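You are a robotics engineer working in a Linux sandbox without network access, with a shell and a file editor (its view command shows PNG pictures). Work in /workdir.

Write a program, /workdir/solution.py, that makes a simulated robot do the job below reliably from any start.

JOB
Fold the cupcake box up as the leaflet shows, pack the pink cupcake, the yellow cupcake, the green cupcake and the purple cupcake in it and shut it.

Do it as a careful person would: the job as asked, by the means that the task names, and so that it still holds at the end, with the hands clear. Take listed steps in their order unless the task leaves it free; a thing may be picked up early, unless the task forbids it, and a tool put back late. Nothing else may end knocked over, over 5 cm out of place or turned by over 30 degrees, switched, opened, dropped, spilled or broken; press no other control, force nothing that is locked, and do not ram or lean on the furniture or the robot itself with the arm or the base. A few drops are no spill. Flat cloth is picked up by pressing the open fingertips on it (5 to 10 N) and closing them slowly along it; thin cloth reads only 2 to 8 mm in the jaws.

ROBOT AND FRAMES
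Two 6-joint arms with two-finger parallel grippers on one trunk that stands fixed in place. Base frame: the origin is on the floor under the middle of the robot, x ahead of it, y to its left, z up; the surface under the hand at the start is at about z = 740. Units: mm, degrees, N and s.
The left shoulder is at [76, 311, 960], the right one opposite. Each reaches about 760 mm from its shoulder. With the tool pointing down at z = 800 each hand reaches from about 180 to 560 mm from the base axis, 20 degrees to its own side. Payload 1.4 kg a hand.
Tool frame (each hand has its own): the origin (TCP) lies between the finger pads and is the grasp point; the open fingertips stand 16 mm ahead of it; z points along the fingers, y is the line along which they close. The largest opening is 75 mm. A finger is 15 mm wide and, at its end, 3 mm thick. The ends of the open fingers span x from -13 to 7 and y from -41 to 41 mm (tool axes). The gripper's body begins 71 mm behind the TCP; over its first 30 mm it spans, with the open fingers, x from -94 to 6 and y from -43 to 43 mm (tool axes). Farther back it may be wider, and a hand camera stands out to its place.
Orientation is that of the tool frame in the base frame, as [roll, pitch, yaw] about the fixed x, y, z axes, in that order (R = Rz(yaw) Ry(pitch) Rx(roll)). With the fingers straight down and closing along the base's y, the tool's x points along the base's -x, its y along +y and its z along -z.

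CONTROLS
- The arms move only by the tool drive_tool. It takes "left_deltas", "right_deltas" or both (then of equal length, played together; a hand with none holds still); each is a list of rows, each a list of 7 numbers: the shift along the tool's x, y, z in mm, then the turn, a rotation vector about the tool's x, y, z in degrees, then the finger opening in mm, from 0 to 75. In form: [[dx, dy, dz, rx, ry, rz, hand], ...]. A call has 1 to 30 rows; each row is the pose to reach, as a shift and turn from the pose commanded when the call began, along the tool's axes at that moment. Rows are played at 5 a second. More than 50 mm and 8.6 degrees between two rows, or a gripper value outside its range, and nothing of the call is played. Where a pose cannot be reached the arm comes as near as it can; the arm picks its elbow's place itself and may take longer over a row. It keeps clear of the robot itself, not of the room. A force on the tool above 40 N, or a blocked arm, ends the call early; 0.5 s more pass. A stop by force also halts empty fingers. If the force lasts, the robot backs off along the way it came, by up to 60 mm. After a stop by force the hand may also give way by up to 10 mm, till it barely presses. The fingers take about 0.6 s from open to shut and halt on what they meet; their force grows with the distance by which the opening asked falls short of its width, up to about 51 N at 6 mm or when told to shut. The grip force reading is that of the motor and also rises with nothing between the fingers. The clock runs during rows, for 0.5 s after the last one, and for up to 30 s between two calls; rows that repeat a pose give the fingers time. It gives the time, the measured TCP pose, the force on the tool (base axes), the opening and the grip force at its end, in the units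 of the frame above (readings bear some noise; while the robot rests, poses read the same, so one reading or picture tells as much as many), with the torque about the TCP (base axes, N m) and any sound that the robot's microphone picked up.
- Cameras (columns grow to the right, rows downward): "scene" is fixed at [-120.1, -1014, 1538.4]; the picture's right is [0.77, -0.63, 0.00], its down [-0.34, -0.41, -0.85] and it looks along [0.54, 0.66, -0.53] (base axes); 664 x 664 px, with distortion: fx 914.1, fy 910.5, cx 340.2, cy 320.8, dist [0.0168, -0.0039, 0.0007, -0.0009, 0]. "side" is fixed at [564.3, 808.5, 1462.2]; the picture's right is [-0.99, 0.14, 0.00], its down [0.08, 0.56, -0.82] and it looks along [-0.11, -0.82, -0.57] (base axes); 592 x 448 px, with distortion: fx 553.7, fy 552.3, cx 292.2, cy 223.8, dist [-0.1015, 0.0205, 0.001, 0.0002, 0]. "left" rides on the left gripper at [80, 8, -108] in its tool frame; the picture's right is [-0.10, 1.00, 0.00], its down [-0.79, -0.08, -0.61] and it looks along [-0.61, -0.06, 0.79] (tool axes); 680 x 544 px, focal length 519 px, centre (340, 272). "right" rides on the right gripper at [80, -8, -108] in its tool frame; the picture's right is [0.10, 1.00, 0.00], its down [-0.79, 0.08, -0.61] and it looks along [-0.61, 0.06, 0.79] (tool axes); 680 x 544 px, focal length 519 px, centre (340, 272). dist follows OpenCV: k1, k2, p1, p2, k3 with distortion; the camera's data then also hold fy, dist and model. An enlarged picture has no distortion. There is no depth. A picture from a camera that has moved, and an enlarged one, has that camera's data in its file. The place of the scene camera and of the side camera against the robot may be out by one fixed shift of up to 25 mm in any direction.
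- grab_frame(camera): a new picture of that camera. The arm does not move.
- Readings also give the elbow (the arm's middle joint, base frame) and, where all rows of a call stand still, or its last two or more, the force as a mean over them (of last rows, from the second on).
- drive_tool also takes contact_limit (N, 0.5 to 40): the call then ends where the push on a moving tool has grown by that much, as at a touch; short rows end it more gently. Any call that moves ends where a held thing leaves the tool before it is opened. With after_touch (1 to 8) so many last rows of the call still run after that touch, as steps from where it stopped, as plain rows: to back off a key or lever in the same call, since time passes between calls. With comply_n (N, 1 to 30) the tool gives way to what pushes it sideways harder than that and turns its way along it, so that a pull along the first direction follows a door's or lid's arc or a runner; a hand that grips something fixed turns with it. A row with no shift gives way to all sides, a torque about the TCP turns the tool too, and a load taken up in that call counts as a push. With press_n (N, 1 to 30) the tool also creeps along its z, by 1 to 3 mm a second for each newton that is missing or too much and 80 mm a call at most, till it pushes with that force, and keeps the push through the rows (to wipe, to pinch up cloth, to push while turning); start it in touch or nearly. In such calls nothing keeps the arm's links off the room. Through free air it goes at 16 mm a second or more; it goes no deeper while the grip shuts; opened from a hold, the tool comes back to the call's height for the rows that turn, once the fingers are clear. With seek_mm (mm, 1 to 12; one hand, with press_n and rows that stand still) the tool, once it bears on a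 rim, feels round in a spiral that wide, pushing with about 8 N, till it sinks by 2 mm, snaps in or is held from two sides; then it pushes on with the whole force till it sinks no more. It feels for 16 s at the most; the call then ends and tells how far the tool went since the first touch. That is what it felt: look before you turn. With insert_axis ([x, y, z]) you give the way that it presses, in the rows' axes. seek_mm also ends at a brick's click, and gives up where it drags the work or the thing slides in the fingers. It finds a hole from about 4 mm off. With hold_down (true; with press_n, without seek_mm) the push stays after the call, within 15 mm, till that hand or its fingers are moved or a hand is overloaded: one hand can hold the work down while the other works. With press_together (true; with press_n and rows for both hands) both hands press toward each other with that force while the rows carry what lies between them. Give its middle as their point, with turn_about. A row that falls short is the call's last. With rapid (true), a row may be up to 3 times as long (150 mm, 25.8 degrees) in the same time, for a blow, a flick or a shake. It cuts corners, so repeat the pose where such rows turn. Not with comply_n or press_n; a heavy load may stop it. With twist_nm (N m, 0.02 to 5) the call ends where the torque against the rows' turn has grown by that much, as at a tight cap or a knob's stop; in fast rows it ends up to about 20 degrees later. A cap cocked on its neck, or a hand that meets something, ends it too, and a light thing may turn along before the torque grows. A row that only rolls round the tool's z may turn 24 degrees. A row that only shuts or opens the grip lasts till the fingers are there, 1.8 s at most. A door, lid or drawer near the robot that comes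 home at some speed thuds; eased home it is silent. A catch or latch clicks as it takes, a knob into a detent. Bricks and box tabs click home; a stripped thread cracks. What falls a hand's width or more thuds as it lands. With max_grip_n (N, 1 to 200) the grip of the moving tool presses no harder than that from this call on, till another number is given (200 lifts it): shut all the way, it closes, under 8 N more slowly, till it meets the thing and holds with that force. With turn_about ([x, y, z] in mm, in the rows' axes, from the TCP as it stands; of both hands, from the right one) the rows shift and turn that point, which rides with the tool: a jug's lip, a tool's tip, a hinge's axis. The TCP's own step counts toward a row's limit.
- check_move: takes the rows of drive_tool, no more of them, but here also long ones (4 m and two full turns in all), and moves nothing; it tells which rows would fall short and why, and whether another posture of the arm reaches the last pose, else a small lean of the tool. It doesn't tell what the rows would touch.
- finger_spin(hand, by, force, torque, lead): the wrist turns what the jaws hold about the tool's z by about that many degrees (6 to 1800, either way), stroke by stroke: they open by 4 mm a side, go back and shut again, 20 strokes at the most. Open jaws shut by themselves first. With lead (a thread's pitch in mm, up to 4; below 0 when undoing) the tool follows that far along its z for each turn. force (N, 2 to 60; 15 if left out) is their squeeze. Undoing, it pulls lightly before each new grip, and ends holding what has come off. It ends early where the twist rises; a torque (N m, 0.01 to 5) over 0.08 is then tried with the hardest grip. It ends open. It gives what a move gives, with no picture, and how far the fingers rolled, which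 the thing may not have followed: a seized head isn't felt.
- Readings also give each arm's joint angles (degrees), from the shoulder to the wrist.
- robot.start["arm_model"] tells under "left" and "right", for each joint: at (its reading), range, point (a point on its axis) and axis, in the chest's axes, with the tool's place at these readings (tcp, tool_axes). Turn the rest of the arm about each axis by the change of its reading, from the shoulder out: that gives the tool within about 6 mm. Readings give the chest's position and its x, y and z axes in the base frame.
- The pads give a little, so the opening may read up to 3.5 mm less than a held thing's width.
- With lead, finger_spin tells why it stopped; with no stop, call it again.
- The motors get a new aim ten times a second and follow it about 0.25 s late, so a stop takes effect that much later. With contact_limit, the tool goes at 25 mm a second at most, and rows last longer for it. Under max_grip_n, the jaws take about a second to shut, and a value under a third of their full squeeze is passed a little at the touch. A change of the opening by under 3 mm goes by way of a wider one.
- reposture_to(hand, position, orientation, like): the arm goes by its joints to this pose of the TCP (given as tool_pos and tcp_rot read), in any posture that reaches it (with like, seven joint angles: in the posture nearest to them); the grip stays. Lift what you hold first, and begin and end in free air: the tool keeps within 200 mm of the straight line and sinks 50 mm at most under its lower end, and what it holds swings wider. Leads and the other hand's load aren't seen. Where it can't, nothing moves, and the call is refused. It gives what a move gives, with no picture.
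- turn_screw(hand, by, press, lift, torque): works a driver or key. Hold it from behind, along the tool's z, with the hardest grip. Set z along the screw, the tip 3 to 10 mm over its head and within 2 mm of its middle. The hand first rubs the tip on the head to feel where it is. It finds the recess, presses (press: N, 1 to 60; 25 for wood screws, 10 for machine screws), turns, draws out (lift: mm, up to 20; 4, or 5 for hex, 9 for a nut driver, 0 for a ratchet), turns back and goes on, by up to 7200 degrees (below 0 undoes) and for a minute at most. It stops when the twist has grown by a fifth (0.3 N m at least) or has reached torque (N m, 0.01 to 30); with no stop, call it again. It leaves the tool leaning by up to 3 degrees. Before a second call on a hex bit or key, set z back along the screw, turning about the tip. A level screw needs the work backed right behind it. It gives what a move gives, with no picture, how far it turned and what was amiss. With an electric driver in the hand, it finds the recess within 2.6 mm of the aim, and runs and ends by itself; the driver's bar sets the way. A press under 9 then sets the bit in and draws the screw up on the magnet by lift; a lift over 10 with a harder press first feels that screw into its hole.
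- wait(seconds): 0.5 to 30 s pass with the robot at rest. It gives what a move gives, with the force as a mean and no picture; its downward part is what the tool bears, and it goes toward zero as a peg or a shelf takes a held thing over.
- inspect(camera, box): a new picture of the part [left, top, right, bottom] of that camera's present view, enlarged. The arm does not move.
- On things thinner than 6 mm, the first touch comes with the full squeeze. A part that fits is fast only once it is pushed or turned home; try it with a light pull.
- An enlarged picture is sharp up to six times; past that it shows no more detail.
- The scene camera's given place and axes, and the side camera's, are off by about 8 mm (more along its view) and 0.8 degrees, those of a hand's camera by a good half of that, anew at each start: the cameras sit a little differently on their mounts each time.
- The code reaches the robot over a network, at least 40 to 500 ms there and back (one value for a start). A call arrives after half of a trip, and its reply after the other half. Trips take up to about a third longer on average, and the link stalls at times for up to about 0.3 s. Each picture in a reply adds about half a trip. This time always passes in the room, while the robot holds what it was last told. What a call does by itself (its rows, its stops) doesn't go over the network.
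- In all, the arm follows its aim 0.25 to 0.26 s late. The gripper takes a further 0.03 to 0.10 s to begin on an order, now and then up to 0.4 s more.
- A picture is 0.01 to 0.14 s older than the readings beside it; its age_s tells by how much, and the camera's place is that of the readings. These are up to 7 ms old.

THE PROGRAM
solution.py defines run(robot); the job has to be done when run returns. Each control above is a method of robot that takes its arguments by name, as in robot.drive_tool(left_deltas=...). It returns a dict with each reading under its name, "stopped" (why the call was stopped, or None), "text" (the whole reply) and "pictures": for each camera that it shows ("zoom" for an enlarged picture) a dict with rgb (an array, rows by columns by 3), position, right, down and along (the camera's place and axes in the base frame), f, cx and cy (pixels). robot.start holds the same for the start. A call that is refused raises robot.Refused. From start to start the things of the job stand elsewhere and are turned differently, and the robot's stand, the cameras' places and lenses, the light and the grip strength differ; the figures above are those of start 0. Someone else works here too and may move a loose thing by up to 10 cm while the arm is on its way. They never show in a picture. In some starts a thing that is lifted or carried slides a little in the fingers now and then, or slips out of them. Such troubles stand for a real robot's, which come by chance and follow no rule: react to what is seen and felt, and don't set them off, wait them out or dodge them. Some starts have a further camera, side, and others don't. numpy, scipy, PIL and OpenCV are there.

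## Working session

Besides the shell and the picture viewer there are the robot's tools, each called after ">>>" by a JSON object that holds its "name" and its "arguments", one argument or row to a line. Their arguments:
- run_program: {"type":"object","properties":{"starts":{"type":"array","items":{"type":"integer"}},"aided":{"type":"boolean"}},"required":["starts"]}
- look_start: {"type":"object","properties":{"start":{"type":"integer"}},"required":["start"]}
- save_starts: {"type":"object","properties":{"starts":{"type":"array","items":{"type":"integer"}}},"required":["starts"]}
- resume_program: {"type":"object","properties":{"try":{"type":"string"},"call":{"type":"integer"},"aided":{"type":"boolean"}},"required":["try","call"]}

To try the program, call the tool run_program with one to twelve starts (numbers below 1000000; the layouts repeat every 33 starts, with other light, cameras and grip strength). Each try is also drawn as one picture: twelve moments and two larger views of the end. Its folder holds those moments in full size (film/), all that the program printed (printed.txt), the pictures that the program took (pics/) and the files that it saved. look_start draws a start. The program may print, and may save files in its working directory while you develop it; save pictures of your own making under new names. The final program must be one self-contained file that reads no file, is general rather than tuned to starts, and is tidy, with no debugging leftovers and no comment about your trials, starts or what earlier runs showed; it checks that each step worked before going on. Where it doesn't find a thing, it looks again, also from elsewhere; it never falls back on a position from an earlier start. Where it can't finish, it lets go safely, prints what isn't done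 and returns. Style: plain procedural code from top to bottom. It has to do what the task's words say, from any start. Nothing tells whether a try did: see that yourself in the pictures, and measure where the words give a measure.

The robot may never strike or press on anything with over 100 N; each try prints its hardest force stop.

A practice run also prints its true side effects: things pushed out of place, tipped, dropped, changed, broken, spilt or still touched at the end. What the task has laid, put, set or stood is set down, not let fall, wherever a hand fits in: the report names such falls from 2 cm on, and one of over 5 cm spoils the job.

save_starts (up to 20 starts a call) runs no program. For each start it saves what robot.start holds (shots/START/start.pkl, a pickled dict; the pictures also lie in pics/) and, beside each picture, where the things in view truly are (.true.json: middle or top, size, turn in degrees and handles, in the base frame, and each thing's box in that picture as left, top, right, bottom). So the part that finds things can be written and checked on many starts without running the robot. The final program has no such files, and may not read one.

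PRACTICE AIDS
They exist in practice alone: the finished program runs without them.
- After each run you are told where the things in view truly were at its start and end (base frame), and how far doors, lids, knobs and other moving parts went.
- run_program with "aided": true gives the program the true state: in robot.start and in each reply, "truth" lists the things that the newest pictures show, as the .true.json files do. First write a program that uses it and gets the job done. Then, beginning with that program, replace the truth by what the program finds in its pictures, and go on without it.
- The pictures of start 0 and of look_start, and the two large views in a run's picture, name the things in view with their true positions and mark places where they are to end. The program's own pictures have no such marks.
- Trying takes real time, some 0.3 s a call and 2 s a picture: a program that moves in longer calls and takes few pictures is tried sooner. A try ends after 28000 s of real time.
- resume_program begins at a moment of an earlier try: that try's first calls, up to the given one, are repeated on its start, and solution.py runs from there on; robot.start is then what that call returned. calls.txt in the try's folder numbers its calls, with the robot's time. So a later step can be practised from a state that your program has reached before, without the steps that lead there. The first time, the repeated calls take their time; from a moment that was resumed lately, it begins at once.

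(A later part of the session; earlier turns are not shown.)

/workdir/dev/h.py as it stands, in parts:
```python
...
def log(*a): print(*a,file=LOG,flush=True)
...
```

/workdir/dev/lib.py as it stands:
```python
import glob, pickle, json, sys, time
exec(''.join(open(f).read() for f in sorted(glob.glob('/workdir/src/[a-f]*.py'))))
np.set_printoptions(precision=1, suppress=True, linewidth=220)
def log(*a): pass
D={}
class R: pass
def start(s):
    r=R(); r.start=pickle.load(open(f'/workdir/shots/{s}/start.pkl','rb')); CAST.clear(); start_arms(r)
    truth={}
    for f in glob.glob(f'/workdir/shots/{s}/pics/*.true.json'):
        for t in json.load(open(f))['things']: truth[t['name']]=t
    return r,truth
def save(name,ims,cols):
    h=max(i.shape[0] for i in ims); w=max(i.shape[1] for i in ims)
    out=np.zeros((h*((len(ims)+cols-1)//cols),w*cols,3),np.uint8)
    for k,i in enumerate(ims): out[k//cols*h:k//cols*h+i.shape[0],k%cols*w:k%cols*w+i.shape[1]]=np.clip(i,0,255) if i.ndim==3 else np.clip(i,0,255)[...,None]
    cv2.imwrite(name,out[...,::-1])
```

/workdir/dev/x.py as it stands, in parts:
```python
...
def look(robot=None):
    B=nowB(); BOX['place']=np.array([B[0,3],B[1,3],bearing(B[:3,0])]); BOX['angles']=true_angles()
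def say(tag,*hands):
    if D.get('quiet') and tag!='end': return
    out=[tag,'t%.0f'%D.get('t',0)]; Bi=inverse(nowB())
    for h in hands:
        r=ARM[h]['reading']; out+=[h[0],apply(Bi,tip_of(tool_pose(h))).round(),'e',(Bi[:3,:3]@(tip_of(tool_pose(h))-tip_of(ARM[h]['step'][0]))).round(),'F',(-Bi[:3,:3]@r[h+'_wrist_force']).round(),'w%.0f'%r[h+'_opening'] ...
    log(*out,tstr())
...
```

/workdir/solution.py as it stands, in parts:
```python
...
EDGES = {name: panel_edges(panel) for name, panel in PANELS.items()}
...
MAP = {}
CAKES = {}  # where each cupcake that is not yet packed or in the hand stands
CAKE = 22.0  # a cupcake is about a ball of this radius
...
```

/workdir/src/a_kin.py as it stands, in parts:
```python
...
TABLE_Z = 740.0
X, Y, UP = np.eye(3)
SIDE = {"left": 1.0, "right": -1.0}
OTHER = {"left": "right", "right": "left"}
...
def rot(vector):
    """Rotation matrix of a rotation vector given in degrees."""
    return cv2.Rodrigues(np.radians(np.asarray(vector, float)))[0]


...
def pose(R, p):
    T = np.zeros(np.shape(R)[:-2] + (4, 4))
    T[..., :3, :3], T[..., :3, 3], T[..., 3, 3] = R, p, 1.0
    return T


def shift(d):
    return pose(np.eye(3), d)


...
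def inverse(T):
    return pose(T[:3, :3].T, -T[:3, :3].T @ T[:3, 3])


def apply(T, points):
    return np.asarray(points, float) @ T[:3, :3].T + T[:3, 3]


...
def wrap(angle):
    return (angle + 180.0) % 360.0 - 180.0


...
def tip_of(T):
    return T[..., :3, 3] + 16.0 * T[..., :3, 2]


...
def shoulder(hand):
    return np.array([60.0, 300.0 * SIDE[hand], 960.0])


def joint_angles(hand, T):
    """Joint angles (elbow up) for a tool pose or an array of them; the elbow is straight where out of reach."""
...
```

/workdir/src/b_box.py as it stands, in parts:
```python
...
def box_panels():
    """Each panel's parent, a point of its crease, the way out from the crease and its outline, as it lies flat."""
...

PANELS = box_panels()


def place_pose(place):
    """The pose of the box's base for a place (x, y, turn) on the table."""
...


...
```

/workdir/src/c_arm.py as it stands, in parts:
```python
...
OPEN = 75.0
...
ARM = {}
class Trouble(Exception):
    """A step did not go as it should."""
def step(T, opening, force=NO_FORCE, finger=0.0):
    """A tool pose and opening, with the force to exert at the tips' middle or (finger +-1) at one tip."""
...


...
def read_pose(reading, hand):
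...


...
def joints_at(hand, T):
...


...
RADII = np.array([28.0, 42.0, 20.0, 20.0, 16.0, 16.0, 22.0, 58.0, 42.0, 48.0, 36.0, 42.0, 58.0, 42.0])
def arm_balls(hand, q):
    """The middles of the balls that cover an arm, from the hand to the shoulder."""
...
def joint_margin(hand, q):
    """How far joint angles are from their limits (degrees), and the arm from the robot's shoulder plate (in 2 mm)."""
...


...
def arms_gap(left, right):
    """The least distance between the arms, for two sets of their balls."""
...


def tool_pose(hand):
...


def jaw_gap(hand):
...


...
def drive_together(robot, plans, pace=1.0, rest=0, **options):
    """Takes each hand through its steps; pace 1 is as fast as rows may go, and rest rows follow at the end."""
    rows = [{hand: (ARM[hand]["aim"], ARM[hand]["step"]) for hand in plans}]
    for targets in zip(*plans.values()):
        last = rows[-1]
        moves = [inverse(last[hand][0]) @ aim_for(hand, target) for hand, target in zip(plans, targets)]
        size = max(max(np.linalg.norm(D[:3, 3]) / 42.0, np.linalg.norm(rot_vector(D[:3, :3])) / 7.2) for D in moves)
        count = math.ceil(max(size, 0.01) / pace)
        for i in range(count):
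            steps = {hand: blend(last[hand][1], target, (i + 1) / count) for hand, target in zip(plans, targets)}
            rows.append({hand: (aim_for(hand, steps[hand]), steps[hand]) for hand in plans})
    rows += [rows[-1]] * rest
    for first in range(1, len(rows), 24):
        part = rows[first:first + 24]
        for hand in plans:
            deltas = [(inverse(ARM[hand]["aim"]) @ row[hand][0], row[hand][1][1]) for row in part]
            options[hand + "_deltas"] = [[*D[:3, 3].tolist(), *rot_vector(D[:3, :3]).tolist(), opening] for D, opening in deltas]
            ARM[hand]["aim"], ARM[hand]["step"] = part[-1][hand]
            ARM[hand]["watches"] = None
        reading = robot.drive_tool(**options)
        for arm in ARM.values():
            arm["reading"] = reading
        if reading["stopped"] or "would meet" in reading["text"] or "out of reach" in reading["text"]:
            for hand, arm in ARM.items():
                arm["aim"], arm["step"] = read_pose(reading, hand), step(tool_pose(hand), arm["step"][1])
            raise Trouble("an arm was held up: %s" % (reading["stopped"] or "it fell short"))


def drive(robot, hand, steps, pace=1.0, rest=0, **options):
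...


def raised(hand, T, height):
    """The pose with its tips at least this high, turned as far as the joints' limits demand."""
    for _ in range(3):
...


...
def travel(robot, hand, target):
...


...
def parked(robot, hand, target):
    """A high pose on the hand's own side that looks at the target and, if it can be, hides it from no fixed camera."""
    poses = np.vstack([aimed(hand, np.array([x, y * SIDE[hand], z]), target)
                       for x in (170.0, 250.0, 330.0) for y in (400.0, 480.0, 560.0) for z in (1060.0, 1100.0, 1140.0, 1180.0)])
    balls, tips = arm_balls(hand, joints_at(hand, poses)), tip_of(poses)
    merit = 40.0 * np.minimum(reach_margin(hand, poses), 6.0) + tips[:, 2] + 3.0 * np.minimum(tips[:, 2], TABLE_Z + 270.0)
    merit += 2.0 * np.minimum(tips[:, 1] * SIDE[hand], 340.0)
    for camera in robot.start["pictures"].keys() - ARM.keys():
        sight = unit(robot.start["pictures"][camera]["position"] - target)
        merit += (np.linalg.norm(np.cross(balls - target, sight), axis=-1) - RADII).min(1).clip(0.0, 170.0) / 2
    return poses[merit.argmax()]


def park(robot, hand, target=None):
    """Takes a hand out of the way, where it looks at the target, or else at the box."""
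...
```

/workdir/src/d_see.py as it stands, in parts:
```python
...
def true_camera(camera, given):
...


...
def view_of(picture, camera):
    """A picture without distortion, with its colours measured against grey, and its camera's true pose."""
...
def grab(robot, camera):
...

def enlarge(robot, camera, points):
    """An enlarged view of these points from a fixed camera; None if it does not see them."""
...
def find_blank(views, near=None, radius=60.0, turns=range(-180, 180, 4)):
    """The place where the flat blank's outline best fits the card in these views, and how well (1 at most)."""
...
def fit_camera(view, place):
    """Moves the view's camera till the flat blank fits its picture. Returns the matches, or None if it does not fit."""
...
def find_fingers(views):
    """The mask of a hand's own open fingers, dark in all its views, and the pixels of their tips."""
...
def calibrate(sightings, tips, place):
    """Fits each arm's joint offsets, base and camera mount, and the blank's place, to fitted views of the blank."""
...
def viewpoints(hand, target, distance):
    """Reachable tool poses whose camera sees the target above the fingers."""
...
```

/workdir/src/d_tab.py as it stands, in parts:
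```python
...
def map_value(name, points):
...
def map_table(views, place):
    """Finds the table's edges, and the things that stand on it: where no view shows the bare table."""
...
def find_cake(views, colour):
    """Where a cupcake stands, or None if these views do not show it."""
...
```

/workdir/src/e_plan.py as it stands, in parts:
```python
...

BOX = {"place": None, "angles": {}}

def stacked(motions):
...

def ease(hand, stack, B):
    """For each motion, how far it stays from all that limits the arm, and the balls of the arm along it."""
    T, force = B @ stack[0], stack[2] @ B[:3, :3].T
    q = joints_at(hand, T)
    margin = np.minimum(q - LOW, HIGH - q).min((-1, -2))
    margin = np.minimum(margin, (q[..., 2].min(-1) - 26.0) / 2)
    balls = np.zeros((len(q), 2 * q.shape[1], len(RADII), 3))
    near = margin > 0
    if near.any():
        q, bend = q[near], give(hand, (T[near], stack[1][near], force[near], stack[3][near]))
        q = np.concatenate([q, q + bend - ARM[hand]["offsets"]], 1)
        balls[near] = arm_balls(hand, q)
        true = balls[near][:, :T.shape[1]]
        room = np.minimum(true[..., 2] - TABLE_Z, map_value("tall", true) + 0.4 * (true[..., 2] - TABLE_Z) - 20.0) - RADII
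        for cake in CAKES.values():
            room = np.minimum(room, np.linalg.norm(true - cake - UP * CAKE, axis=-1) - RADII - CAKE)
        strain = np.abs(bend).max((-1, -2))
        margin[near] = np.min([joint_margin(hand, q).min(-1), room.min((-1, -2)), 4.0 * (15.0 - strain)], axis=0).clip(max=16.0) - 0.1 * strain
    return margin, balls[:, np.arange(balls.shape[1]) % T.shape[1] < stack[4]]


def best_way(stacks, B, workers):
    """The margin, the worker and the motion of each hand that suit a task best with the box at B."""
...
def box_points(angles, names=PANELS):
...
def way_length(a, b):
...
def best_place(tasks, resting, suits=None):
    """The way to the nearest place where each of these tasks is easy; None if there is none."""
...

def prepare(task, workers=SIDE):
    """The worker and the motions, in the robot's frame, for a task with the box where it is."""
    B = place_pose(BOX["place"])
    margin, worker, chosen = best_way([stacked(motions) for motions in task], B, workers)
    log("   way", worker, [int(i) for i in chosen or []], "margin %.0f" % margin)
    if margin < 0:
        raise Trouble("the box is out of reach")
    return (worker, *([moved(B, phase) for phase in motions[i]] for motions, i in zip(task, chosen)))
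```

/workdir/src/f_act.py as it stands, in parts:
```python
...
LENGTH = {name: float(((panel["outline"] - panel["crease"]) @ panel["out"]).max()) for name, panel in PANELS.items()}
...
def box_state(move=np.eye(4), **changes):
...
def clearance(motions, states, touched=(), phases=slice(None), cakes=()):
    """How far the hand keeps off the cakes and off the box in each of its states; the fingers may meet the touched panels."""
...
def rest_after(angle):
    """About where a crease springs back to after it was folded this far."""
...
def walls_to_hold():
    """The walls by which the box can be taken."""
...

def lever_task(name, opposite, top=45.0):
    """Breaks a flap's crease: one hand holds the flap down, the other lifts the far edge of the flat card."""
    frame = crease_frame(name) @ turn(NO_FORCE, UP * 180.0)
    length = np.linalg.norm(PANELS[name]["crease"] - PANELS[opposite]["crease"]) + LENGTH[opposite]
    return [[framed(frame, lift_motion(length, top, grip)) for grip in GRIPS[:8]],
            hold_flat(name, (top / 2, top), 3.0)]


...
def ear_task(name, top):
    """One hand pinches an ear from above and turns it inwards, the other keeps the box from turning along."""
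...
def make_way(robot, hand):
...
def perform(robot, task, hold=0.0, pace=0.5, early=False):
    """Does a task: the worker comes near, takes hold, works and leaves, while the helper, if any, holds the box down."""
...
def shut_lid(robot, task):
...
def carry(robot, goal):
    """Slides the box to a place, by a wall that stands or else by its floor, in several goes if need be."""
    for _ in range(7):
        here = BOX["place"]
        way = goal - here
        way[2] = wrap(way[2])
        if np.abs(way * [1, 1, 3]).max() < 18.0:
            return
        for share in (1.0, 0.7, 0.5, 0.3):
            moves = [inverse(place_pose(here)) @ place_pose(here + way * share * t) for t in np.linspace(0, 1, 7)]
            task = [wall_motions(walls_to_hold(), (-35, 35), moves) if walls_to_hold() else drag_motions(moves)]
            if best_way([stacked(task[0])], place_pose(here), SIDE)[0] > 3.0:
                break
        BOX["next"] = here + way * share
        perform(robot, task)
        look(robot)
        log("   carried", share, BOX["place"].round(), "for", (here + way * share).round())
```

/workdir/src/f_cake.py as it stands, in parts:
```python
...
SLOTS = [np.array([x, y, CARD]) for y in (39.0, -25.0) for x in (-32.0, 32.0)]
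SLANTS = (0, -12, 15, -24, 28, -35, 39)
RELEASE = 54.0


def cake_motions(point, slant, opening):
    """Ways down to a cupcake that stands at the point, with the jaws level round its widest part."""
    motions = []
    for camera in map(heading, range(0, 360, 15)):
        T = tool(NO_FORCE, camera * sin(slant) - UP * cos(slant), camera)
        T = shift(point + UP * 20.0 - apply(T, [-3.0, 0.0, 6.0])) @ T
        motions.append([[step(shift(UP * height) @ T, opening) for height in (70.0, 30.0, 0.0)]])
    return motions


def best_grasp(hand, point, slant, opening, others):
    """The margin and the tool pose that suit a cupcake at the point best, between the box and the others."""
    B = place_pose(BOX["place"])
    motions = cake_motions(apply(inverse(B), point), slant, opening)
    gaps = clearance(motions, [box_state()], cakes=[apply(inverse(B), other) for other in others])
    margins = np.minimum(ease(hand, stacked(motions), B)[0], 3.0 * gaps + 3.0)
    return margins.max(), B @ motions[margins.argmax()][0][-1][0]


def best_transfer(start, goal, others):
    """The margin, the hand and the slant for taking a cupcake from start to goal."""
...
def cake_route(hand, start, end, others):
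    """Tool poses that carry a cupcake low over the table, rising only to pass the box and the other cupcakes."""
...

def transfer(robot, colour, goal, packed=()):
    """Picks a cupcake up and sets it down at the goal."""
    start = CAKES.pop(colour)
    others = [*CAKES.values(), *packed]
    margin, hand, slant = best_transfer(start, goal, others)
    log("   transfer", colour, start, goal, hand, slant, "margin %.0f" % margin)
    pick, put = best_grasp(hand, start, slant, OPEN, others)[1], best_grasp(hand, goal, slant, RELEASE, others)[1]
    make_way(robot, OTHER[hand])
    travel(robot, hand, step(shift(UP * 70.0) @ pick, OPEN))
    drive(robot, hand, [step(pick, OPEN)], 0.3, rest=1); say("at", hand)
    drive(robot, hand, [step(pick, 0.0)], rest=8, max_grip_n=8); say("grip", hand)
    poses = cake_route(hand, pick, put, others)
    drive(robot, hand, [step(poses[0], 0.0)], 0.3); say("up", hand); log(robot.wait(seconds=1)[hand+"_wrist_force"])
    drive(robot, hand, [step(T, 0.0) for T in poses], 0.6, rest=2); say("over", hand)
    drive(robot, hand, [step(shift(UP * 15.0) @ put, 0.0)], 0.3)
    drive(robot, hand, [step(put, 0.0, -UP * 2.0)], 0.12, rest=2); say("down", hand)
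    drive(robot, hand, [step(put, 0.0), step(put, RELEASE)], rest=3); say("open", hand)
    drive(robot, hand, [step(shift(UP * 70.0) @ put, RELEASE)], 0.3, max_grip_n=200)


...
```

```bash
cd /workdir; python - <<'E'
s=open('src/c_arm.py').read()
s=s.replace("for x in (170.0, 250.0, 330.0) for y in (400.0","for x in (210.0, 270.0, 330.0) for y in (400.0").replace("    return poses[merit.argmax()]\n","    return raised(hand, poses[merit.argmax()], 0.0)\n")
open('src/c_arm.py','w').write(s)

s=open('src/f_cake.py').read()
a=s.index('def transfer')
s=s[:a]+'''def spot_cake(robot, colour):
    """Looks for a cupcake from the resting hands and the fixed cameras, and then with the hands aimed elsewhere."""
    for target in ([*CAKES.get(colour, X * 450.0)[:2], TABLE_Z], [450, 250, TABLE_Z], [450, -250, TABLE_Z], [600, 0, TABLE_Z], [300, 0, TABLE_Z]):
        for hand in SIDE:
            park(robot, hand, np.array(target, float))
        spot = find_cake([grab(robot, camera) for camera in robot.start["pictures"]], colour)
        if spot is not None:
            CAKES[colour] = spot
            return
    raise Trouble("the %s cupcake is not to be seen" % colour)


def hover(robot, colour, goal, others):
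    """Brings a hand over a cupcake till its camera shows it under the fingers. Returns the hand and its poses to pick and put."""
    for _ in range(4):
        margin, hand, slant = best_transfer(CAKES[colour], goal, others)
        log("   transfer", colour, CAKES[colour], goal, hand, slant, "margin %.0f" % margin)
        if margin < 0:
            raise Trouble("the %s cupcake is out of reach" % colour)
        pick = best_grasp(hand, CAKES[colour], slant, OPEN, others)[1]
        make_way(robot, OTHER[hand])
        travel(robot, hand, step(shift(UP * 60.0) @ pick, OPEN))
        spot = find_cake([grab(robot, hand)], colour)
        log("      seen", spot)
        if spot is None:
            spot_cake(robot, colour)
            continue
        miss, CAKES[colour] = spot - CAKES[colour], spot
        if np.linalg.norm(miss) < 12.0:
            return hand, shift(miss) @ pick, best_grasp(hand, goal, slant, RELEASE, others)[1]
    raise Trouble("the %s cupcake is not where it seems to be" % colour)


def set_down(robot, hand, put):
    drive(robot, hand, [step(shift(UP * 15.0) @ put, 0.0)], 0.3)
    drive(robot, hand, [step(put, 0.0, -UP * 2.0)], 0.12, rest=2); say("down", hand)
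    drive(robot, hand, [step(put, 0.0), step(put, RELEASE)], rest=3)
    drive(robot, hand, [step(shift(UP * 70.0) @ put, RELEASE)], 0.3, max_grip_n=200)


def transfer(robot, colour, goal):
    """Picks a cupcake up and sets it down at the goal."""
    others = [spot for other, spot in CAKES.items() if other != colour]
    hand, pick, put = hover(robot, colour, goal, others)
    drive(robot, hand, [step(shift(UP * 45.0) @ pick, OPEN), step(pick, OPEN)], 0.3, rest=1); say("at", hand)
    drive(robot, hand, [step(pick, 0.0)], rest=8, max_grip_n=8); say("grip", hand)
    poses = cake_route(hand, pick, put, others)
    for part, pace in ((poses[:1], 0.3), (poses, 0.6)):
        if jaw_gap(hand) < 20.0:
            raise Trouble("the %s cupcake is not in the hand" % colour)
        drive(robot, hand, [step(T, 0.0) for T in part], pace, rest=2); say("over", hand)
    if jaw_gap(hand) < 20.0:
        raise Trouble("the %s cupcake slipped from the hand" % colour)
    set_down(robot, hand, put)
    CAKES[colour] = goal


def suits_packing(places):
    """Whether, at each place, the tray is near the cupcakes' arm and the lid on the far side from them."""
    middle = np.mean([spot for colour, spot in CAKES.items() if not packed(colour)], axis=0)
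    hand = "left" if middle[1] > 0 else "right"
    towards = np.degrees(np.arctan2(middle[1] - places[:, 1], middle[0] - places[:, 0]))
    return (np.abs(wrap(towards - places[:, 2] + 90.0)) < 80.0) & (np.linalg.norm(places[:, :2] - shoulder(hand)[:2], axis=1) < 530.0)


def spot_aside(colour):
    """A free spot for a cupcake, easy to reach and far from where the box is folded; None if it stands well enough."""
    def merit(points):
        reach = np.min([np.linalg.norm(points[..., :2] - shoulder(hand)[:2], axis=-1) for hand in SIDE], axis=0)
        return np.linalg.norm((points - WORK)[..., :2], axis=-1).clip(max=460.0) - 1.5 * np.maximum(reach - 520.0, 0.0)

    here, others = CAKES[colour], [spot for other, spot in CAKES.items() if other != colour]
    spots = np.column_stack([MAP_POINTS[::5, ::5].reshape(-1, 2), np.full(MAP_POINTS[::5, ::5, 0].size, TABLE_Z)])
    crowd = np.vstack([apply(place_pose(BOX["place"]), box_points(BOX["angles"])), *others])
    free = (map_value("table", spots) > 45.0) & (map_value("tall", spots) > 70.0) & (spots[:, 0] > 230.0) & (spots[:, 1] * (here[1] - WORK[1]) > 0)
    spots = spots[free & (np.linalg.norm((spots[:, None] - crowd)[..., :2], axis=-1).min(1) > 78.0) & (merit(spots) > merit(here) + 60.0)]
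    for spot in spots[np.argsort(0.05 * np.linalg.norm(spots - here, axis=1) - merit(spots))][:40:3]:
        if best_transfer(here, spot, others)[0] > 3.0:
            return spot
    return None
'''
s=s.replace("RELEASE = 54.0\n","RELEASE = 54.0\nWORK = np.array([400.0, -100.0, TABLE_Z])  # about where both arms reach the box\n")
s=s.replace("def cake_motions",'''def packed(colour):
    return np.abs(apply(inverse(place_pose(BOX["place"])), CAKES[colour])[:2]).max() < 66.0


def cake_motions''')
open('src/f_cake.py','w').write(s)
E
cat > src/f_job.py <<'E'


# ---------------------------------------------------------------- the first look round

def calibration_poses(hand, place, count=6):
    """Poses, far apart in the joints, from which a hand's camera sees much of the blank's outline."""
    B = place_pose(place)
    outline = apply(B, np.vstack([points for name, (points, _) in EDGES.items() if name not in ("base", "back", "lid")]))[::5]
    poses = np.vstack([viewpoints(hand, apply(B, [0, y, 0]), d) for y in (-120, 0, 120, 240) for d in (300, 380, 480)])
    tips, balls = tip_of(poses), arm_balls(hand, joints_at(hand, poses))
    poses = poses[(tips[:, 2] > TABLE_Z + 110) & (tips[:, 1] * SIDE[hand] > -160) & (room_around(balls).min(-1) > 30.0)]
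    C = poses @ ARM[hand]["mount"]
    local = np.einsum("nji,nkj->nki", C[:, :3, :3], outline[None] - C[:, None, :3, 3])
    u, v = (np.abs(local[..., 0]) / np.maximum(local[..., 2], 1.0), local[..., 1] / np.maximum(local[..., 2], 1.0))
    shown = (u < 0.61) & (v > -0.49) & (v < 0.24) & ~((v > -0.19) & (u > 0.22) & (u < 0.52 + v))
    merit = np.minimum(shown.mean(1), 0.6) - (tip_of(poses)[:, 2] - TABLE_Z) / 1000.0
    poses = poses[np.argsort(-merit)[:(merit > merit.max() - 0.2).sum()]]
    q, chosen = joint_angles(hand, poses), [0]
    while len(chosen) < count:
        chosen.append(int(np.linalg.norm((q[:, None] - q[chosen]) * [1, 1, 1, 1, 1, 0.5], axis=-1).min(1).argmax()))
    return poses[sorted(chosen, key=lambda i: q[i, 5])]


def sight_blank(view, place):
    """The camera's pose in the blank's frame, or None if the blank does not fit this view."""
    found = find_blank([view], place, 110.0, place[2] + np.arange(-10, 11, 2))[0]
    fitted = dict(view)
    return inverse(place_pose(found)) @ fitted["C"] if fit_camera(fitted, found) else None


def spot_blank(robot):
    """Finds the flat blank, from other places if the first views do not show it. Returns the views."""
    views = []
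    for target in (BOX["place"][:2], (450, -300), (450, 200), (600, 0)):
        for hand in SIDE:
            park(robot, hand, np.array([*target, TABLE_Z], float))
        views += [grab(robot, camera) for camera in robot.start["pictures"]]
        BOX["place"], fit = find_blank(views)
        log("blank", BOX["place"], "%.2f" % fit)
        if fit > 0.45:
            return views
    raise Trouble("the flat box is not to be seen")


def survey(robot):
    """Finds the blank, the table and the cupcakes, and uses the blank to learn how the arms and cameras truly stand."""
    BOX["place"], BOX["angles"] = WORK * [1, 1, 0], dict.fromkeys(CREASES, 0.0)
    first = [view_of(picture, camera) for camera, picture in robot.start["pictures"].items() if camera not in ARM]
    for _ in range(3):
        views = spot_blank(robot)
        map_table(first + views, BOX["place"])
        sightings, tips = {}, {}
        for hand in SIDE:
            own = []
            for T in calibration_poses(hand, BOX["place"]):
                travel(robot, hand, step(T, OPEN))
                own.append(grab(robot, hand))
            park(robot, hand)
            ARM[hand]["fingers"], tips[hand] = find_fingers(own)
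            views += own
            for view in views:
                if view["camera"] == hand and tips[hand] is not None:
                    view["seen"] &= ~ARM[hand]["fingers"]
            sightings[hand] = [(view, C) for view in own for C in [sight_blank(view, BOX["place"])] if C is not None]
        log("sightings", [len(own) for own in sightings.values()])
        fixed = [view for view in views if view["camera"] not in ARM]
        again = [grab(robot, view["camera"]) for view in first]
        if way_length(find_blank(fixed)[0], find_blank(again)[0]) < 25.0 and min(map(len, sightings.values())) >= 3:
            break
    else:
        raise Trouble("the cameras could not be matched to the flat box")
    BOX["place"] = calibrate(sightings, tips, BOX["place"])
    for camera in {view["camera"] for view in first}:
        view = enlarge(robot, camera, surroundings(60.0))
        C = view and sight_blank(view, BOX["place"])
        log(camera, C is not None)
        if C is not None:
            FIXED[camera] = place_pose(BOX["place"]) @ C @ inverse(view["given"])
    views += first + again
    for view in views:
        view["C"] = true_camera(view["camera"], view["given"])
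    map_table(views, BOX["place"])
    for colour in FROSTING:
        spot = find_cake(views, colour)
        if spot is None:
            spot_cake(robot, colour)
        else:
            CAKES[colour] = spot
    map_table(views, BOX["place"])


# ---------------------------------------------------------------- the job

def let_go(robot):
    """Opens each hand that is at work and draws it back along its fingers."""
    for hand in SIDE:
        if ARM[hand]["watches"] is None:
            T, opening = tool_pose(hand), min(OPEN, jaw_gap(hand) + 14.0)
            try:
                drive(robot, hand, [step(T, opening)], rest=3, max_grip_n=200)
                drive(robot, hand, [step(raised(hand, T @ shift(-UP * 60.0), 0.0), opening)], 0.3)
            except Trouble as trouble:
                print("While letting go,", trouble)


def persist(robot, tries, done, act, *arguments):
    """Acts, and looks at the result, till it is as it should be."""
    for _ in range(tries):
        if done():
            return
        try:
            act(robot, *arguments)
        except Trouble as trouble:
            print("Trying again:", trouble); log("TROUBLE", trouble); say("state", "left", "right")
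            let_go(robot)
        look(robot)
    if not done():
        raise Trouble("it did not work in %d tries" % tries)


def bring(robot, make, *arguments, resting=((-60, 0, 0), (60, 0, 0)), then=(), suits=None):
    """Moves the box to where a task, and if it can be those that follow it, are easy. Returns the task."""
    task = make(*arguments); log("==", make.__name__, arguments, "t%.0f" % D.get("t", 0)); began = _time.time()
    way = best_place([task, *then], np.array(resting), suits)
    if way is None and (then or suits):
        way = best_place([task], np.array(resting))
    log("   place", BOX["place"].round(), "->", way is not None and np.round(way).tolist(), "%.1fs" % (_time.time() - began))
    if way is None:
        raise Trouble("there is no room to work on the box")
    for goal in way:
        carry(robot, goal)
    return make(*arguments)


def across(name, *distances):
    return [PANELS[name]["crease"] + PANELS[name]["out"] * distance for distance in distances]


def raise_flap(robot, name, target):
    """The next step in standing a flap up: its crease is broken, then it is folded up, then it is folded over."""
    angle = BOX["angles"][name]
    if angle < 7.0 and set(walls_to_hold()) - {name}:
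        perform(robot, bring(robot, tilt_task, name, 45.0 if name.endswith("side") else 55.0, resting=across(name, 0, 30)), 2.0, early=True)
        expect(name, 13.0)
    elif angle < 7.0:
        perform(robot, bring(robot, lever_task, name, resting=across(name, 0, 30)), 2.0, 0.25)
        expect(name, 12.0)
    elif angle < min(45.0, target):
        top, hold = (104.0, 5.0) if target > 45.0 else (95.0, 0.0)
        perform(robot, bring(robot, fold_task, name, top, 45.0, resting=across(name, -10, 10)), hold)
        expect(name, rest_after(top) + hold)
    else:
        perform(robot, bring(robot, squeeze_task, name, 172.0 if name.endswith("wing") else 142.0, resting=across(name, -45, 0)), 10.0, 0.3)
        expect(name, 98.0 if name.endswith("wing") and angle > 72.0 else 84.0)


def stand_up(robot, names, target, act=raise_flap):
    """Brings each of these panels to the target angle at least, the handiest first."""
    for name in names:
        persist(robot, 6, lambda: BOX["angles"][name] >= target, act, name, target)


def turn_ear(robot, name, target):
    perform(robot, bring(robot, ear_task, name, 155.0), 10.0)
    expect(name, 92.0)


def roll_front(robot):
    """The next step in closing the front: its crease is broken, it is rolled over the ears, and its tabs are pressed home."""
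    angles = BOX["angles"]
    if angles["front"] < 5.0:
        perform(robot, bring(robot, tilt_task, "front", 35.0, resting=across("front", 0, 30)), 2.0, early=True)
        expect("front", 9.0)
    elif angles["front"] < 75.0:
        perform(robot, bring(robot, roll_task), 0.0, 0.3)
        for name, angle in (("front", 90.0), ("rim", 75.0), ("inner", 105.0)):
            expect(name, angle)
    else:
        perform(robot, bring(robot, rim_task, -76.0, 25.0), 1.0)
        BOX["latched"] = BOX["clicks"] > 0
        for name in ("front", "rim", "inner"):
            expect(name, 90.0)


def ready_lid(robot):
    """The next step in easing the lid: the back wall's crease is broken, and then the lid's."""
    if BOX["angles"]["back"] < 8.0:
        perform(robot, bring(robot, raise_task, 50.0), 2.0)
        expect("back", 15.0)
    else:
        perform(robot, bring(robot, bend_task), 3.0, 0.3)
        expect("back", 41.0)
        expect("lid", 10.0)


def pack(robot, colour):
    B = place_pose(BOX["place"])
    slots = [apply(B, slot) for slot in SLOTS]
    others = [spot for other, spot in CAKES.items() if other != colour]
    goal = next(slot for slot in slots if min(np.linalg.norm((slot - spot)[:2]) for spot in others) > 44.0)
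    transfer(robot, colour, goal)


def close_lid(robot):
    if BOX["angles"]["lid"] < 80.0:
        shut_lid(robot, bring(robot, shut_task))
        for name, angle in (("back", 88.0), ("lid", 92.0), ("flap", 86.0)):
            expect(name, angle)
    else:
        perform(robot, bring(robot, rim_task, -71.0, 8.0), 1.0)
        BOX["pressed"] = True


def stages(robot):
    angles = BOX["angles"]
    yield "survey"
    for colour in sorted(CAKES, key=lambda colour: -CAKES[colour][1]):
        spot = spot_aside(colour)
        log("aside", colour, CAKES[colour], spot)
        if spot is not None:
            transfer(robot, colour, spot)
    look(robot)
    yield "aside"
    sides = sorted(("left side", "right side"), key=lambda name: cost_of(lever_task(name)))
    stand_up(robot, sides, 45.0)
    stand_up(robot, sides[::-1], 80.0)
    yield "sides"
    ears = [name for name in CREASES if name.endswith("ear")]
    while ears:
        ears.sort(key=lambda name: cost_of(ear_task(name, 155.0)))
        stand_up(robot, [ears.pop(0)], 86.0, turn_ear)
    yield "ears"
    persist(robot, 7, lambda: BOX.get("latched"), roll_front)
    yield "front"
    for name in ("left wing", "right wing"):
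        stand_up(robot, [name], 92.0)
    stand_up(robot, ["flap"], 35.0)
    yield "wings"
    persist(robot, 5, lambda: BOX["angles"]["back"] > 28.0, ready_lid)
    yield "lid"
    bring(robot, shut_task, suits=suits_packing)
    for colour in sorted(CAKES, key=lambda colour: np.linalg.norm(CAKES[colour][:2] - BOX["place"][:2])):
        persist(robot, 4, lambda: packed(colour), pack, colour)
    yield "packed"
    CAKES.clear()
    persist(robot, 4, lambda: BOX.get("pressed"), close_lid)
    yield "shut"
E
python - <<'E'
s=open('/workdir/src/e_plan.py').read()
s=s.replace('''        true = balls[near][:, :T.shape[1]]
        room = np.minimum(true[..., 2] - TABLE_Z, map_value("tall", true) + 0.4 * (true[..., 2] - TABLE_Z) - 20.0) - RADII
        for cake in CAKES.values():
            room = np.minimum(room, np.linalg.norm(true - cake - UP * CAKE, axis=-1) - RADII - CAKE)
''','''        room = room_around(balls[near][:, :T.shape[1]])
''')
s=s.replace('''def ease(''','''def room_around(balls):
    """How far an arm's balls are from the table, the things that stand about and the cupcakes."""
    height = balls[..., 2] - TABLE_Z
    room = np.minimum(height, map_value("tall", balls) + 0.4 * height - 20.0)
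    for cake in CAKES.values():
        room = np.minimum(room, np.linalg.norm(balls - cake - UP * CAKE, axis=-1) - CAKE)
    return room - RADII


def ease(''')
s=s.replace('''    for cake in CAKES.values():
        clear =''','''    for cake in (spot for colour, spot in CAKES.items() if not packed(colour)):
        clear =''')
s=s.replace('''def prepare(''','''def cost_of(task):
    """How hard a task is with the box where it is, or a short way off."""
    stacks = [stacked(motions) for motions in task]
    shifts = np.array([[0, 0, 0], [0, 0, 30], [0, 0, -30], [0, 0, 60], [0, 0, -60]])
    places = [BOX["place"]] + [np.r_[WORK[:2], BOX["place"][2]] + change for change in shifts]
    return next((i for i, place in enumerate(places) if best_way(stacks, place_pose(place), SIDE)[0] > 4.0), len(places))


def prepare(''')
open('/workdir/src/e_plan.py','w').write(s)
s=open('/workdir/src/f_act.py').read()
s=s.replace('def lever_task(name, opposite, top=45.0):','def lever_task(name, top=45.0):').replace('''    length = np.linalg.norm(PANELS[name]["crease"] - PANELS[opposite]["crease"]) + LENGTH[opposite]
''','''    length = 2.0 * abs(PANELS[name]["crease"][0]) + LENGTH[name]
''').replace("Breaks a flap's crease: one hand holds the flap down, the other lifts the far","Breaks a side wall's crease: one hand holds the wall down, the other lifts the far")
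open('/workdir/src/f_act.py','w').write(s)
s=open('/workdir/src/b_box.py').read()
s=s.replace("PANELS = box_panels()\n","PANELS = box_panels()\nCREASES = [name for name in PANELS if name != \"base\"]\n")
open('/workdir/src/b_box.py','w').write(s)
E
grep -n "lever_task" dev/e*.py | head; grep -n "job(robot,tilt_task" dev/e*.py | head
```

```text
dev/e16.py:4:        job(robot,tilt_task,w,55,hold=2,also=ahead(fold_task,w,20,104,45))
```

```bash
cd /workdir; grep -n "lever\|tilt" dev/e[5-9].py dev/e1[0-6].py | cut -c1-220; cat dev/e16.py; cat runs/042*/log.txt | head -30 | cut -c1-200
```

```text
dev/e7.py:11:    RH=orient(tilted(90,12),az(200))
dev/e13.py:12:    tilt=turn(PANELS['lid']['crease'],-PANELS['lid']['axis']*(a-3))
dev/e13.py:13:    F=best('left',{(s,c):fork_steps('right side',53.5,0,tilt,s,c,lean=20) for s in SL for c in (1,-1)},B)
dev/e16.py:4:        job(robot,tilt_task,w,55,hold=2,also=ahead(fold_task,w,20,104,45))
def run(robot):
    robot=begin(robot,'061_start10','click'); D['start']=10; D['every']=5
    for w,top,goal in (('left wing',158,87),('flap',172,98),('right wing',158,87)):
        job(robot,tilt_task,w,55,hold=2,also=ahead(fold_task,w,20,104,45))
        for i in range(2):
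            if BOX['angles'][w]<45: job(robot,fold_task,w,104,45,hold=5)
        for i in range(3):
            if 45<BOX['angles'][w]<goal: job(robot,squeeze_task,w,top,hold=8,pace=.3)
        mark(w[:4])
   option left (-20, 1) (-80, 28, -1) [12. 12. 19.]
hold t110 r [-106.    3.    1.] e [ 3.  4. -3.] F [  3.  -1. -16.] w0 box(403,-60,741,154 t0) 
edge t118 l [130. -11.  -3.] e [ -2. -11.  -6.] F [-10.   2.  -4.] w0 
lift t120 l [130.  -9.  16.] e [-2. -9. -7.] F [-6.  2.  0.] w0 box(404,-60,747,154 t4) B=2 rs=2 ls=4 
lift t122 l [125. -10.  53.] e [ -1. -10. -10.] F [-7.  1.  2.] w0 box(406,-61,760,154 t14) B=4 rs=5 ls=14 
lift t123 l [116. -10.  89.] e [  1. -10. -12.] F [-7.  2. -0.] w0 box(410,-63,774,154 t25) B=7 rs=6 ls=24 
lift t125 l [ 95. -11. 137.] e [  5. -10. -14.] F [-4.  1. -2.] w0 box(420,-68,792,154 t41) B=13 rs=7 ls=40 
off t128 l [150.  -2.  53.] e [ 2. -2. -1.] F [-1. -0.  1.] w0 box(404,-60,748,154 t5) B=1 rs=1 F=1 ls=5 
free t130 box(404,-59,742,155 t0) ls=12 
MARK l1 call 49
   option right (10, -1) margin 18
(17, 130)
thumb t141 r [-95.   5.   2.] e [ 2.  5. -4.] F [  1.   2. -25.] w74 box(404,-59,741,155 t0) lw=1 
sq t142 r [-93.   3.   6.] e [-0.  4. -5.] F [  1.   0. -25.] w62 box(402,-59,741,155 t0) ls=22 
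sq t144 r [-79.   4.   7.] e [ 0.  4. -6.] F [ -0.  -0. -24.] w40 box(403,-59,741,155 t0) ls=14 
sq t146 r [-66.   4.   2.] e [ 1.  4. -6.] F [  2.   1. -24.] w13 box(404,-59,741,155 t0) 
undo t149 r [-99.   2.  76.] e [-0.  2. -5.] F [-2. -2.  1.] w74 box(403,-59,741,155 t0) 
MARK s1 call 56
   option right (20, -1) (40, 28, -1) [ 1. 20.  1.]
hold t155 l [111.   5.   1.] e [ 3.  5. -3.] F [ -0.   1. -15.] w0 box(403,-59,742,155 t0) rs=-0 
grip t160 r [-77.   0.  32.] e [-0.  0. -4.] F [0. 0. 1.] w0 
lift t161 r [-72.  -0.  53.] e [-1. -0. -3.] F [3. 2. 1.] w0 
lift t163 r [-54.  -0.  91.] e [-1. -0. -2.] F [1. 0. 1.] w0 
lift t165 r [-10.  -2. 134.] e [-2. -2. -2.] F [0. 2. 0.] w0 
free t166 
off t169 r [-95.   0.  93.] e [ 1.  0. -3.] F [-1. -1.  1.] w74 
MARK t1 call 65
   option left (-10, 1) margin 8
(16, 130)
thumb t182 l [108.  -3.   1.] e [10. -3. -6.] F [  0.  -1. -22.] w75 box(403,-59,741,155 t0) 
```

```bash
cd /workdir; cat > src/f_k_look.py <<'E'


# ---------------------------------------------------------------- watching the box

def expect(name, angle):
    BOX["angles"][name] = angle


def surroundings(margin):
    points = apply(place_pose(BOX["place"]), box_points(BOX["angles"]))
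    return np.vstack([points + way * margin for way in (X, Y, UP / 2, -X, -Y)])


def box_views(robot):
    for hand in SIDE:
        park(robot, hand)
    points = surroundings(50.0)
    views = [grab(robot, camera) if camera in ARM else enlarge(robot, camera, points) for camera in robot.start["pictures"]]
    return [view for view in views if view is not None]
E
python - <<'E'
s=open('/workdir/src/c_arm.py').read()
s=s.replace('''        if reading["stopped"] or''','''        BOX["clicks"] += reading["text"].count("click")
        if reading["stopped"] or''')
open('/workdir/src/c_arm.py','w').write(s)
s=open('/workdir/src/e_plan.py').read()
s=s.replace('BOX = {"place": None, "angles": {}}','BOX = {"place": None, "angles": {}, "clicks": 0}')
open('/workdir/src/e_plan.py','w').write(s)
s=open('/workdir/src/f_act.py').read()
s=s.replace('''        BOX["next"] = here + way * share
        perform(robot, task)
''','''        perform(robot, task)
        BOX["place"] = here + way * share
''')
open('/workdir/src/f_act.py','w').write(s)
E
cat > dev/dry.py <<'E'
exec(open('/workdir/dev/lib.py').read())
import time as _time
def say(*a): pass
class Fake:
    def __init__(s,st): s.start=st; s.t=0; s.T={h:read_pose(st,h) for h in SIDE}; s.o={h:75 for h in SIDE}; s.worst={}
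    def wait(s,seconds): s.t+=seconds; D['t']=s.t
    def drive_tool(s,**k):
        r={'stopped':None,'text':'click'}; n=0
        for h in SIDE:
            if h+'_deltas' in k:
                rows=np.array(k[h+'_deltas']); n=len(rows); Ts=np.array([s.T[h]@pose(rot(x[3:6]),x[:3]) for x in rows]); s.T[h]=Ts[-1]; s.o[h]=rows[-1,6]
                q=joints_at(h,Ts); b=arm_balls(h,q); o=arm_balls(OTHER[h],joints_at(OTHER[h],s.T[OTHER[h]]))
                vals={'gap':arms_gap(b,o)-30,'joint':joint_margin(h,q).min()+2}
                if D.get('travel'):
                    vals['room']=room_around(b).min()
                    Bi=inverse(place_pose(BOX['place'])); vals['box']=clearance([[[step(Bi@T,s.o[h]) for T in Ts]]],[box_state()]).min()-3
                for key,v in vals.items():
                    if v<0: log('      !!',key,'%.0f'%v,h,'travel' if D.get('travel') else '')
            r[h+'_tool_pos']=s.T[h][:3,3]; r[h+'_tcp_rot']=Rotation.from_matrix(s.T[h][:3,:3]).as_euler('xyz',degrees=True); r[h+'_opening']=max(s.o[h],41)
        s.t+=n*.2+.8; D['t']=s.t; return r
_travel=travel
def travel(*a): D['travel']=1; _travel(*a); D['travel']=0
def look(robot):
    for h in SIDE: park(robot,h)
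_find=find_cake
def grab(*a): return None
def find_cake(v,c): return CAKES[c]
for s in eval(sys.argv[1]):
    LOG=open(f'/workdir/dev/dry/{s}.txt','w')
    def log(*a): print(*a,file=LOG,flush=True)
    r,truth=start(s); b=truth['cupcake box']; BOX.clear(); BOX.update(place=np.array([*b['centre'][:2],b['yaw']]),angles=dict.fromkeys(CREASES,0.),clicks=0); CAKES.clear()
    for c in FROSTING: CAKES[c]=np.r_[truth[c+' cupcake']['centre'][:2],740]
    views=[]
    for s2 in (s,s+33):
        r2,_=start(s2)
        for c in ('scene','side'):
            v=view_of(r2.start['pictures'][c],c); S=sight_blank(v,BOX['place'])
            if S is not None: v['C']=place_pose(BOX['place'])@S; views.append(v)
    r,truth=start(s); map_table(views,BOX['place']); pickle.dump(MAP,open(f'/workdir/dev/dry/map{s}.pkl','wb'))
    robot=Fake(r.start); t0=time.time(); last=None
    try:
        for last in stages(robot): log('STAGE',last,'t%.0f'%robot.t)
    except Trouble as e: log('FAILED',e)
    print(s,len(views),'views',last,'sim %.0f'%robot.t,'cpu %.0f'%(time.time()-t0),flush=True)
E
mkdir -p dev/dry; export OMP_NUM_THREADS=1 OPENBLAS_NUM_THREADS=1; (timeout 500 python dev/dry.py '[0]' & timeout 500 python dev/dry.py '[5]'; wait); cut -c1-150 dev/dry/0.txt | grep -v "way " | head -120
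```

```text
Trying again: there is no room to work on the box
Trying again: there is no room to work on the box
Trying again: there is no room to work on the box
Trying again: there is no room to work on the box
Trying again: there is no room to work on the box
Trying again: there is no room to work on the box
5 4 views front sim 794 cpu 51
0 4 views shut sim 1701 cpu 83
STAGE survey t0
aside pink [511. 173. 740.] None
aside purple [621. 151. 740.] None
aside yellow [498.  83. 740.] None
aside green [591.  31. 740.] None
STAGE aside t8
== lever_task ('left side',) t8
   place [ 473. -168. -163.] -> [[473.0, -168.0, -163.0], [440.0, -160.0, -150.0]] 0.2s
   carried 1.0 [ 440. -160. -150.] for [ 440. -160. -150.]
== fold_task ('left side', 95.0, 45.0) t70
   place [ 440. -160. -150.] -> [[440.0, -160.0, -150.0], [360.0, -160.0, -120.0]] 0.2s
   carried 1.0 [ 360. -160. -120.] for [ 360. -160. -120.]
== tilt_task ('right side', 45.0) t117
   place [ 360. -160. -120.] -> [] 0.2s
== fold_task ('right side', 95.0, 45.0) t155
   place [ 360. -160. -120.] -> [[360.0, -160.0, -120.0], [360.0, -120.0, -90.0]] 0.2s
   carried 1.0 [ 360. -120.  -90.] for [ 360. -120.  -90.]
== squeeze_task ('right side', 142.0) t197
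   place [ 360. -120.  -90.] -> [[360.0, -80.0, -105.0], [400.0, 40.0, -150.0]] 0.3s
   carried 1.0 [ 360.  -80. -105.] for [ 360.  -80. -105.]
   carried 1.0 [ 400.   40. -150.] for [ 400.   40. -150.]
== squeeze_task ('left side', 142.0) t274
   place [ 400.   40. -150.] -> [[400.0, 40.0, -150.0], [400.0, 0.0, -150.0]] 0.2s
   carried 1.0 [ 400.    0. -150.] for [ 400.    0. -150.]
STAGE sides t321
== ear_task ('right back ear', 155.0) t321
   place [ 400.    0. -150.] -> [] 0.3s
== ear_task ('left back ear', 155.0) t385
   place [ 400.    0. -150.] -> [[400.0, 0.0, -150.0], [400.0, -160.0, -165.0]] 0.8s
   carried 1.0 [ 400. -160. -165.] for [ 400. -160. -165.]
== ear_task ('right front ear', 155.0) t465
   place [ 400. -160. -165.] -> [[400.0, -160.0, -165.0], [400.0, -160.0, -210.0]] 0.7s
   carried 1.0 [ 400. -160. -210.] for [ 400. -160. -210.]
== ear_task ('left front ear', 155.0) t543
   place [ 400. -160. -210.] -> [[360.0, -120.0, -195.0], [360.0, 80.0, -150.0]] 0.7s
   carried 1.0 [ 360. -120. -195.] for [ 360. -120. -195.]
   carried 1.0 [ 360.   80. -150.] for [ 360.   80. -150.]
STAGE ears t633
== tilt_task ('front', 35.0) t633
   place [ 360.   80. -150.] -> [[360.0, 80.0, -150.0], [360.0, -160.0, -195.0]] 36.3s
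   carried 1.0 [ 360. -160. -195.] for [ 360. -160. -195.]
== roll_task () t690
   place [ 360. -160. -195.] -> [[360.0, -160.0, -195.0], [440.0, -120.0, -165.0]] 0.5s
   carried 1.0 [ 440. -120. -165.] for [ 440. -120. -165.]
== rim_task (-76.0, 25.0) t765
   place [ 440. -120. -165.] -> [] 0.1s
STAGE front t780
== tilt_task ('left wing', 55.0) t780
   place [ 440. -120. -165.] -> [[480.0, -200.0, -270.0], [360.0, -280.0, -405.0]] 1.2s
   carried 1.0 [ 480. -200. -270.] for [ 480. -200. -270.]
   carried 1.0 [ 360. -280. -405.] for [ 360. -280. -405.]
== fold_task ('left wing', 104.0, 45.0) t866
   place [ 360. -280. -405.] -> [] 0.1s
== squeeze_task ('left wing', 172.0) t892
   place [ 360. -280. -405.] -> [[360.0, -280.0, -405.0], [360.0, -280.0, -390.0]] 0.2s
   carried 1.0 [ 360. -280. -390.] for [ 360. -280. -390.]
== squeeze_task ('left wing', 172.0) t936
   place [ 360. -280. -390.] -> [] 0.1s
== tilt_task ('right wing', 55.0) t970
   place [ 360. -280. -390.] -> [[360.0, 0.0, -510.0], [400.0, -80.0, -495.0]] 1.0s
   carried 1.0 [ 360.    0. -510.] for [ 360.    0. -510.]
   carried 1.0 [ 400.  -80. -495.] for [ 400.  -80. -495.]
== fold_task ('right wing', 104.0, 45.0) t1063
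   place [ 400.  -80. -495.] -> [] 0.1s
== squeeze_task ('right wing', 172.0) t1094
   place [ 400.  -80. -495.] -> [[400.0, -80.0, -495.0], [360.0, -200.0, -495.0]] 0.2s
   carried 1.0 [ 360. -200. -495.] for [ 360. -200. -495.]
== squeeze_task ('right wing', 172.0) t1148
   place [ 360. -200. -495.] -> [[360.0, -200.0, -495.0], [360.0, -240.0, -510.0]] 0.2s
   carried 1.0 [ 360. -240. -510.] for [ 360. -240. -510.]
== tilt_task ('flap', 55.0) t1209
   place [ 360. -240. -510.] -> [[360.0, -120.0, -465.0], [360.0, -440.0, -360.0]] 1.2s
   carried 1.0 [ 360. -120. -465.] for [ 360. -120. -465.]
   carried 1.0 [ 360. -440. -360.] for [ 360. -440. -360.]
== fold_task ('flap', 95.0, 45.0) t1300
   place [ 360. -440. -360.] -> [[360.0, -440.0, -360.0], [360.0, -480.0, -360.0]] 0.2s
   carried 1.0 [ 360. -480. -360.] for [ 360. -480. -360.]
STAGE wings t1344
== raise_task (50.0,) t1344
   place [ 360. -480. -360.] -> [[360.0, -480.0, -360.0], [400.0, -120.0, -345.0]] 1.1s
   carried 1.0 [ 400. -120. -345.] for [ 400. -120. -345.]
== bend_task () t1397
   place [ 400. -120. -345.] -> [] 2.2s
STAGE lid t1446
== shut_task () t1446
   place [ 400. -120. -345.] -> [[440.0, -80.0, -255.0], [400.0, -40.0, -210.0]] 0.2s
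   carried 1.0 [ 440.  -80. -255.] for [ 440.  -80. -255.]
   carried 1.0 [ 400.  -40. -210.] for [ 400.  -40. -210.]
   transfer yellow [498.  83. 740.] [408.2 -89.8 743. ] left 0 margin 1
      seen [498.  83. 740.]
   transfer green [591.  31. 740.] [352.8 -57.8 743. ] right -35 margin 1
      seen [591.  31. 740.]
   transfer pink [511. 173. 740.] [440.2 -34.3 743. ] left 0 margin 1
      seen [511. 173. 740.]
   transfer purple [621. 151. 740.] [384.8  -2.3 743. ] left -24 margin 1
      seen [621. 151. 740.]
STAGE packed t1629
== shut_task () t1629
   place [ 400.  -40. -210.] -> [] 0.1s
== rim_task (-71.0, 8.0) t1686
   place [ 400.  -40. -210.] -> [] 0.1s
STAGE shut t1701
```

```bash
cd /workdir; python - <<'E'
s=open('/workdir/src/e_plan.py').read()
s=s.replace("def room_around(balls):","def room_around(balls, cakes=None):").replace('''    for cake in CAKES.values():
        room =''','''    for cake in CAKES.values() if cakes is None else cakes:
        room =''').replace("def ease(hand, stack, B):","def ease(hand, stack, B, cakes=None):").replace("room_around(balls[near][:, :T.shape[1]])","room_around(balls[near][:, :T.shape[1]], cakes)")
open('/workdir/src/e_plan.py','w').write(s)
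s=open('/workdir/src/f_cake.py').read()
s=s.replace("ease(hand, stacked(motions), B)[0]","ease(hand, stacked(motions), B, others)[0]")
open('/workdir/src/f_cake.py','w').write(s)
s=open('/workdir/src/f_job.py').read()
s=s.replace('(104.0, 5.0) if target > 45.0 else (95.0, 0.0)','(95.0, 0.0) if name == "flap" else (104.0, 5.0)')
open('/workdir/src/f_job.py','w').write(s)
E
grep '!!' dev/dry/[05].txt | sort | uniq -c; export OMP_NUM_THREADS=1 OPENBLAS_NUM_THREADS=1; (timeout 570 python dev/dry.py '[0,1,2,3,4]' & timeout 570 python dev/dry.py '[5,14,16,18,6]'; wait) | grep -v Trying; for s in 0 1 2 3 4 5 14 16 18 6; do echo "--$s carries $(grep -c carried dev/dry/$s.txt)"; grep -h "aside " dev/dry/$s.txt | grep -v STAGE | tr '\n' ';' | sed 's/ 740\.//g; s/aside //g; s/\.//g; s/  */ /g'; echo; grep -h -B2 -m1 "TROUBLE\|FAILED" dev/dry/$s.txt; grep -h '!!' dev/dry/$s.txt | tr -s ' ' | tr '\n' ';'; done
```

```text
5 4 views lid sim 1587 cpu 60
0 4 views shut sim 1835 cpu 110
14 4 views shut sim 1713 cpu 76
16 4 views lid sim 1598 cpu 68
1 4 views shut sim 1691 cpu 98
18 4 views lid sim 1565 cpu 59
2 4 views shut sim 1678 cpu 93
6 4 views shut sim 1782 cpu 121
3 4 views shut sim 1686 cpu 97
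4 4 views shut sim 1746 cpu 65
--0 carries 25
pink [511 173] [580 300];purple [621 151] [500 300];yellow [498 83] [360 300];green [591 31] [580 220];
 !! joint -11 left ; !! joint -11 left ;--1 carries 21
green [622 226] None;purple [637 50] None;pink [457 -34] [540 240];yellow [528 -52] [460 240];
--2 carries 18
yellow [308 167] [580 240];purple [455 141] [500 240];pink [380 91] [300 240];green [492 58] [420 240];
--3 carries 20
yellow [594 226] None;purple [374 137] [300 240];pink [472 23] [500 240];green [550 -39] [420 240];
--4 carries 23
yellow [640 244] [560 340];pink [487 117] [480 340];green [624 85] [580 260];purple [463 33] [500 260];
--5 carries 22
yellow [566 182] [580 280];green [521 47] [520 220];pink [360 31] [600 200];purple [704 -49] None;
      !! joint -12 left 
   transfer purple [704. -49. 740.] [352.8 -57.8 743. ] left 0 margin -6
TROUBLE the purple cupcake is out of reach
 !! joint -5 left ; !! joint -5 left ; !! joint -4 left ; !! joint -12 left ; !! joint -12 left ;--14 carries 21
purple [594 205] [580 300];yellow [625 101] [640 360];green [453 82] [520 240];pink [539 68] [600 220];
--16 carries 26
pink [680 144] None;green [558 85] [560 280];yellow [366 39] [560 200];purple [708 2] None;
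      !! joint -11 left 
   transfer purple [708.   2. 740.] [352.8 -57.8 743. ] left 0 margin -6
TROUBLE the purple cupcake is out of reach
 !! joint -11 left ; !! joint -11 left ;--18 carries 23
pink [501 172] [580 300];yellow [528 71] [520 240];purple [680 39] None;green [387 30] [600 220];
   carried 1.0 [480.   0. 165.] for [480.   0. 165.]
   transfer purple [680.  39. 740.] [500.8 -46.  743. ] left 0 margin -6
TROUBLE the purple cupcake is out of reach
 !! joint -5 left ; !! joint -6 left ; !! joint -4 left ; !! joint -6 left ; !! joint -6 left ;--6 carries 25
yellow [487 340] None;green [442 246] [400 360];purple [644 220] [580 340];pink [592 140] [580 260];
```

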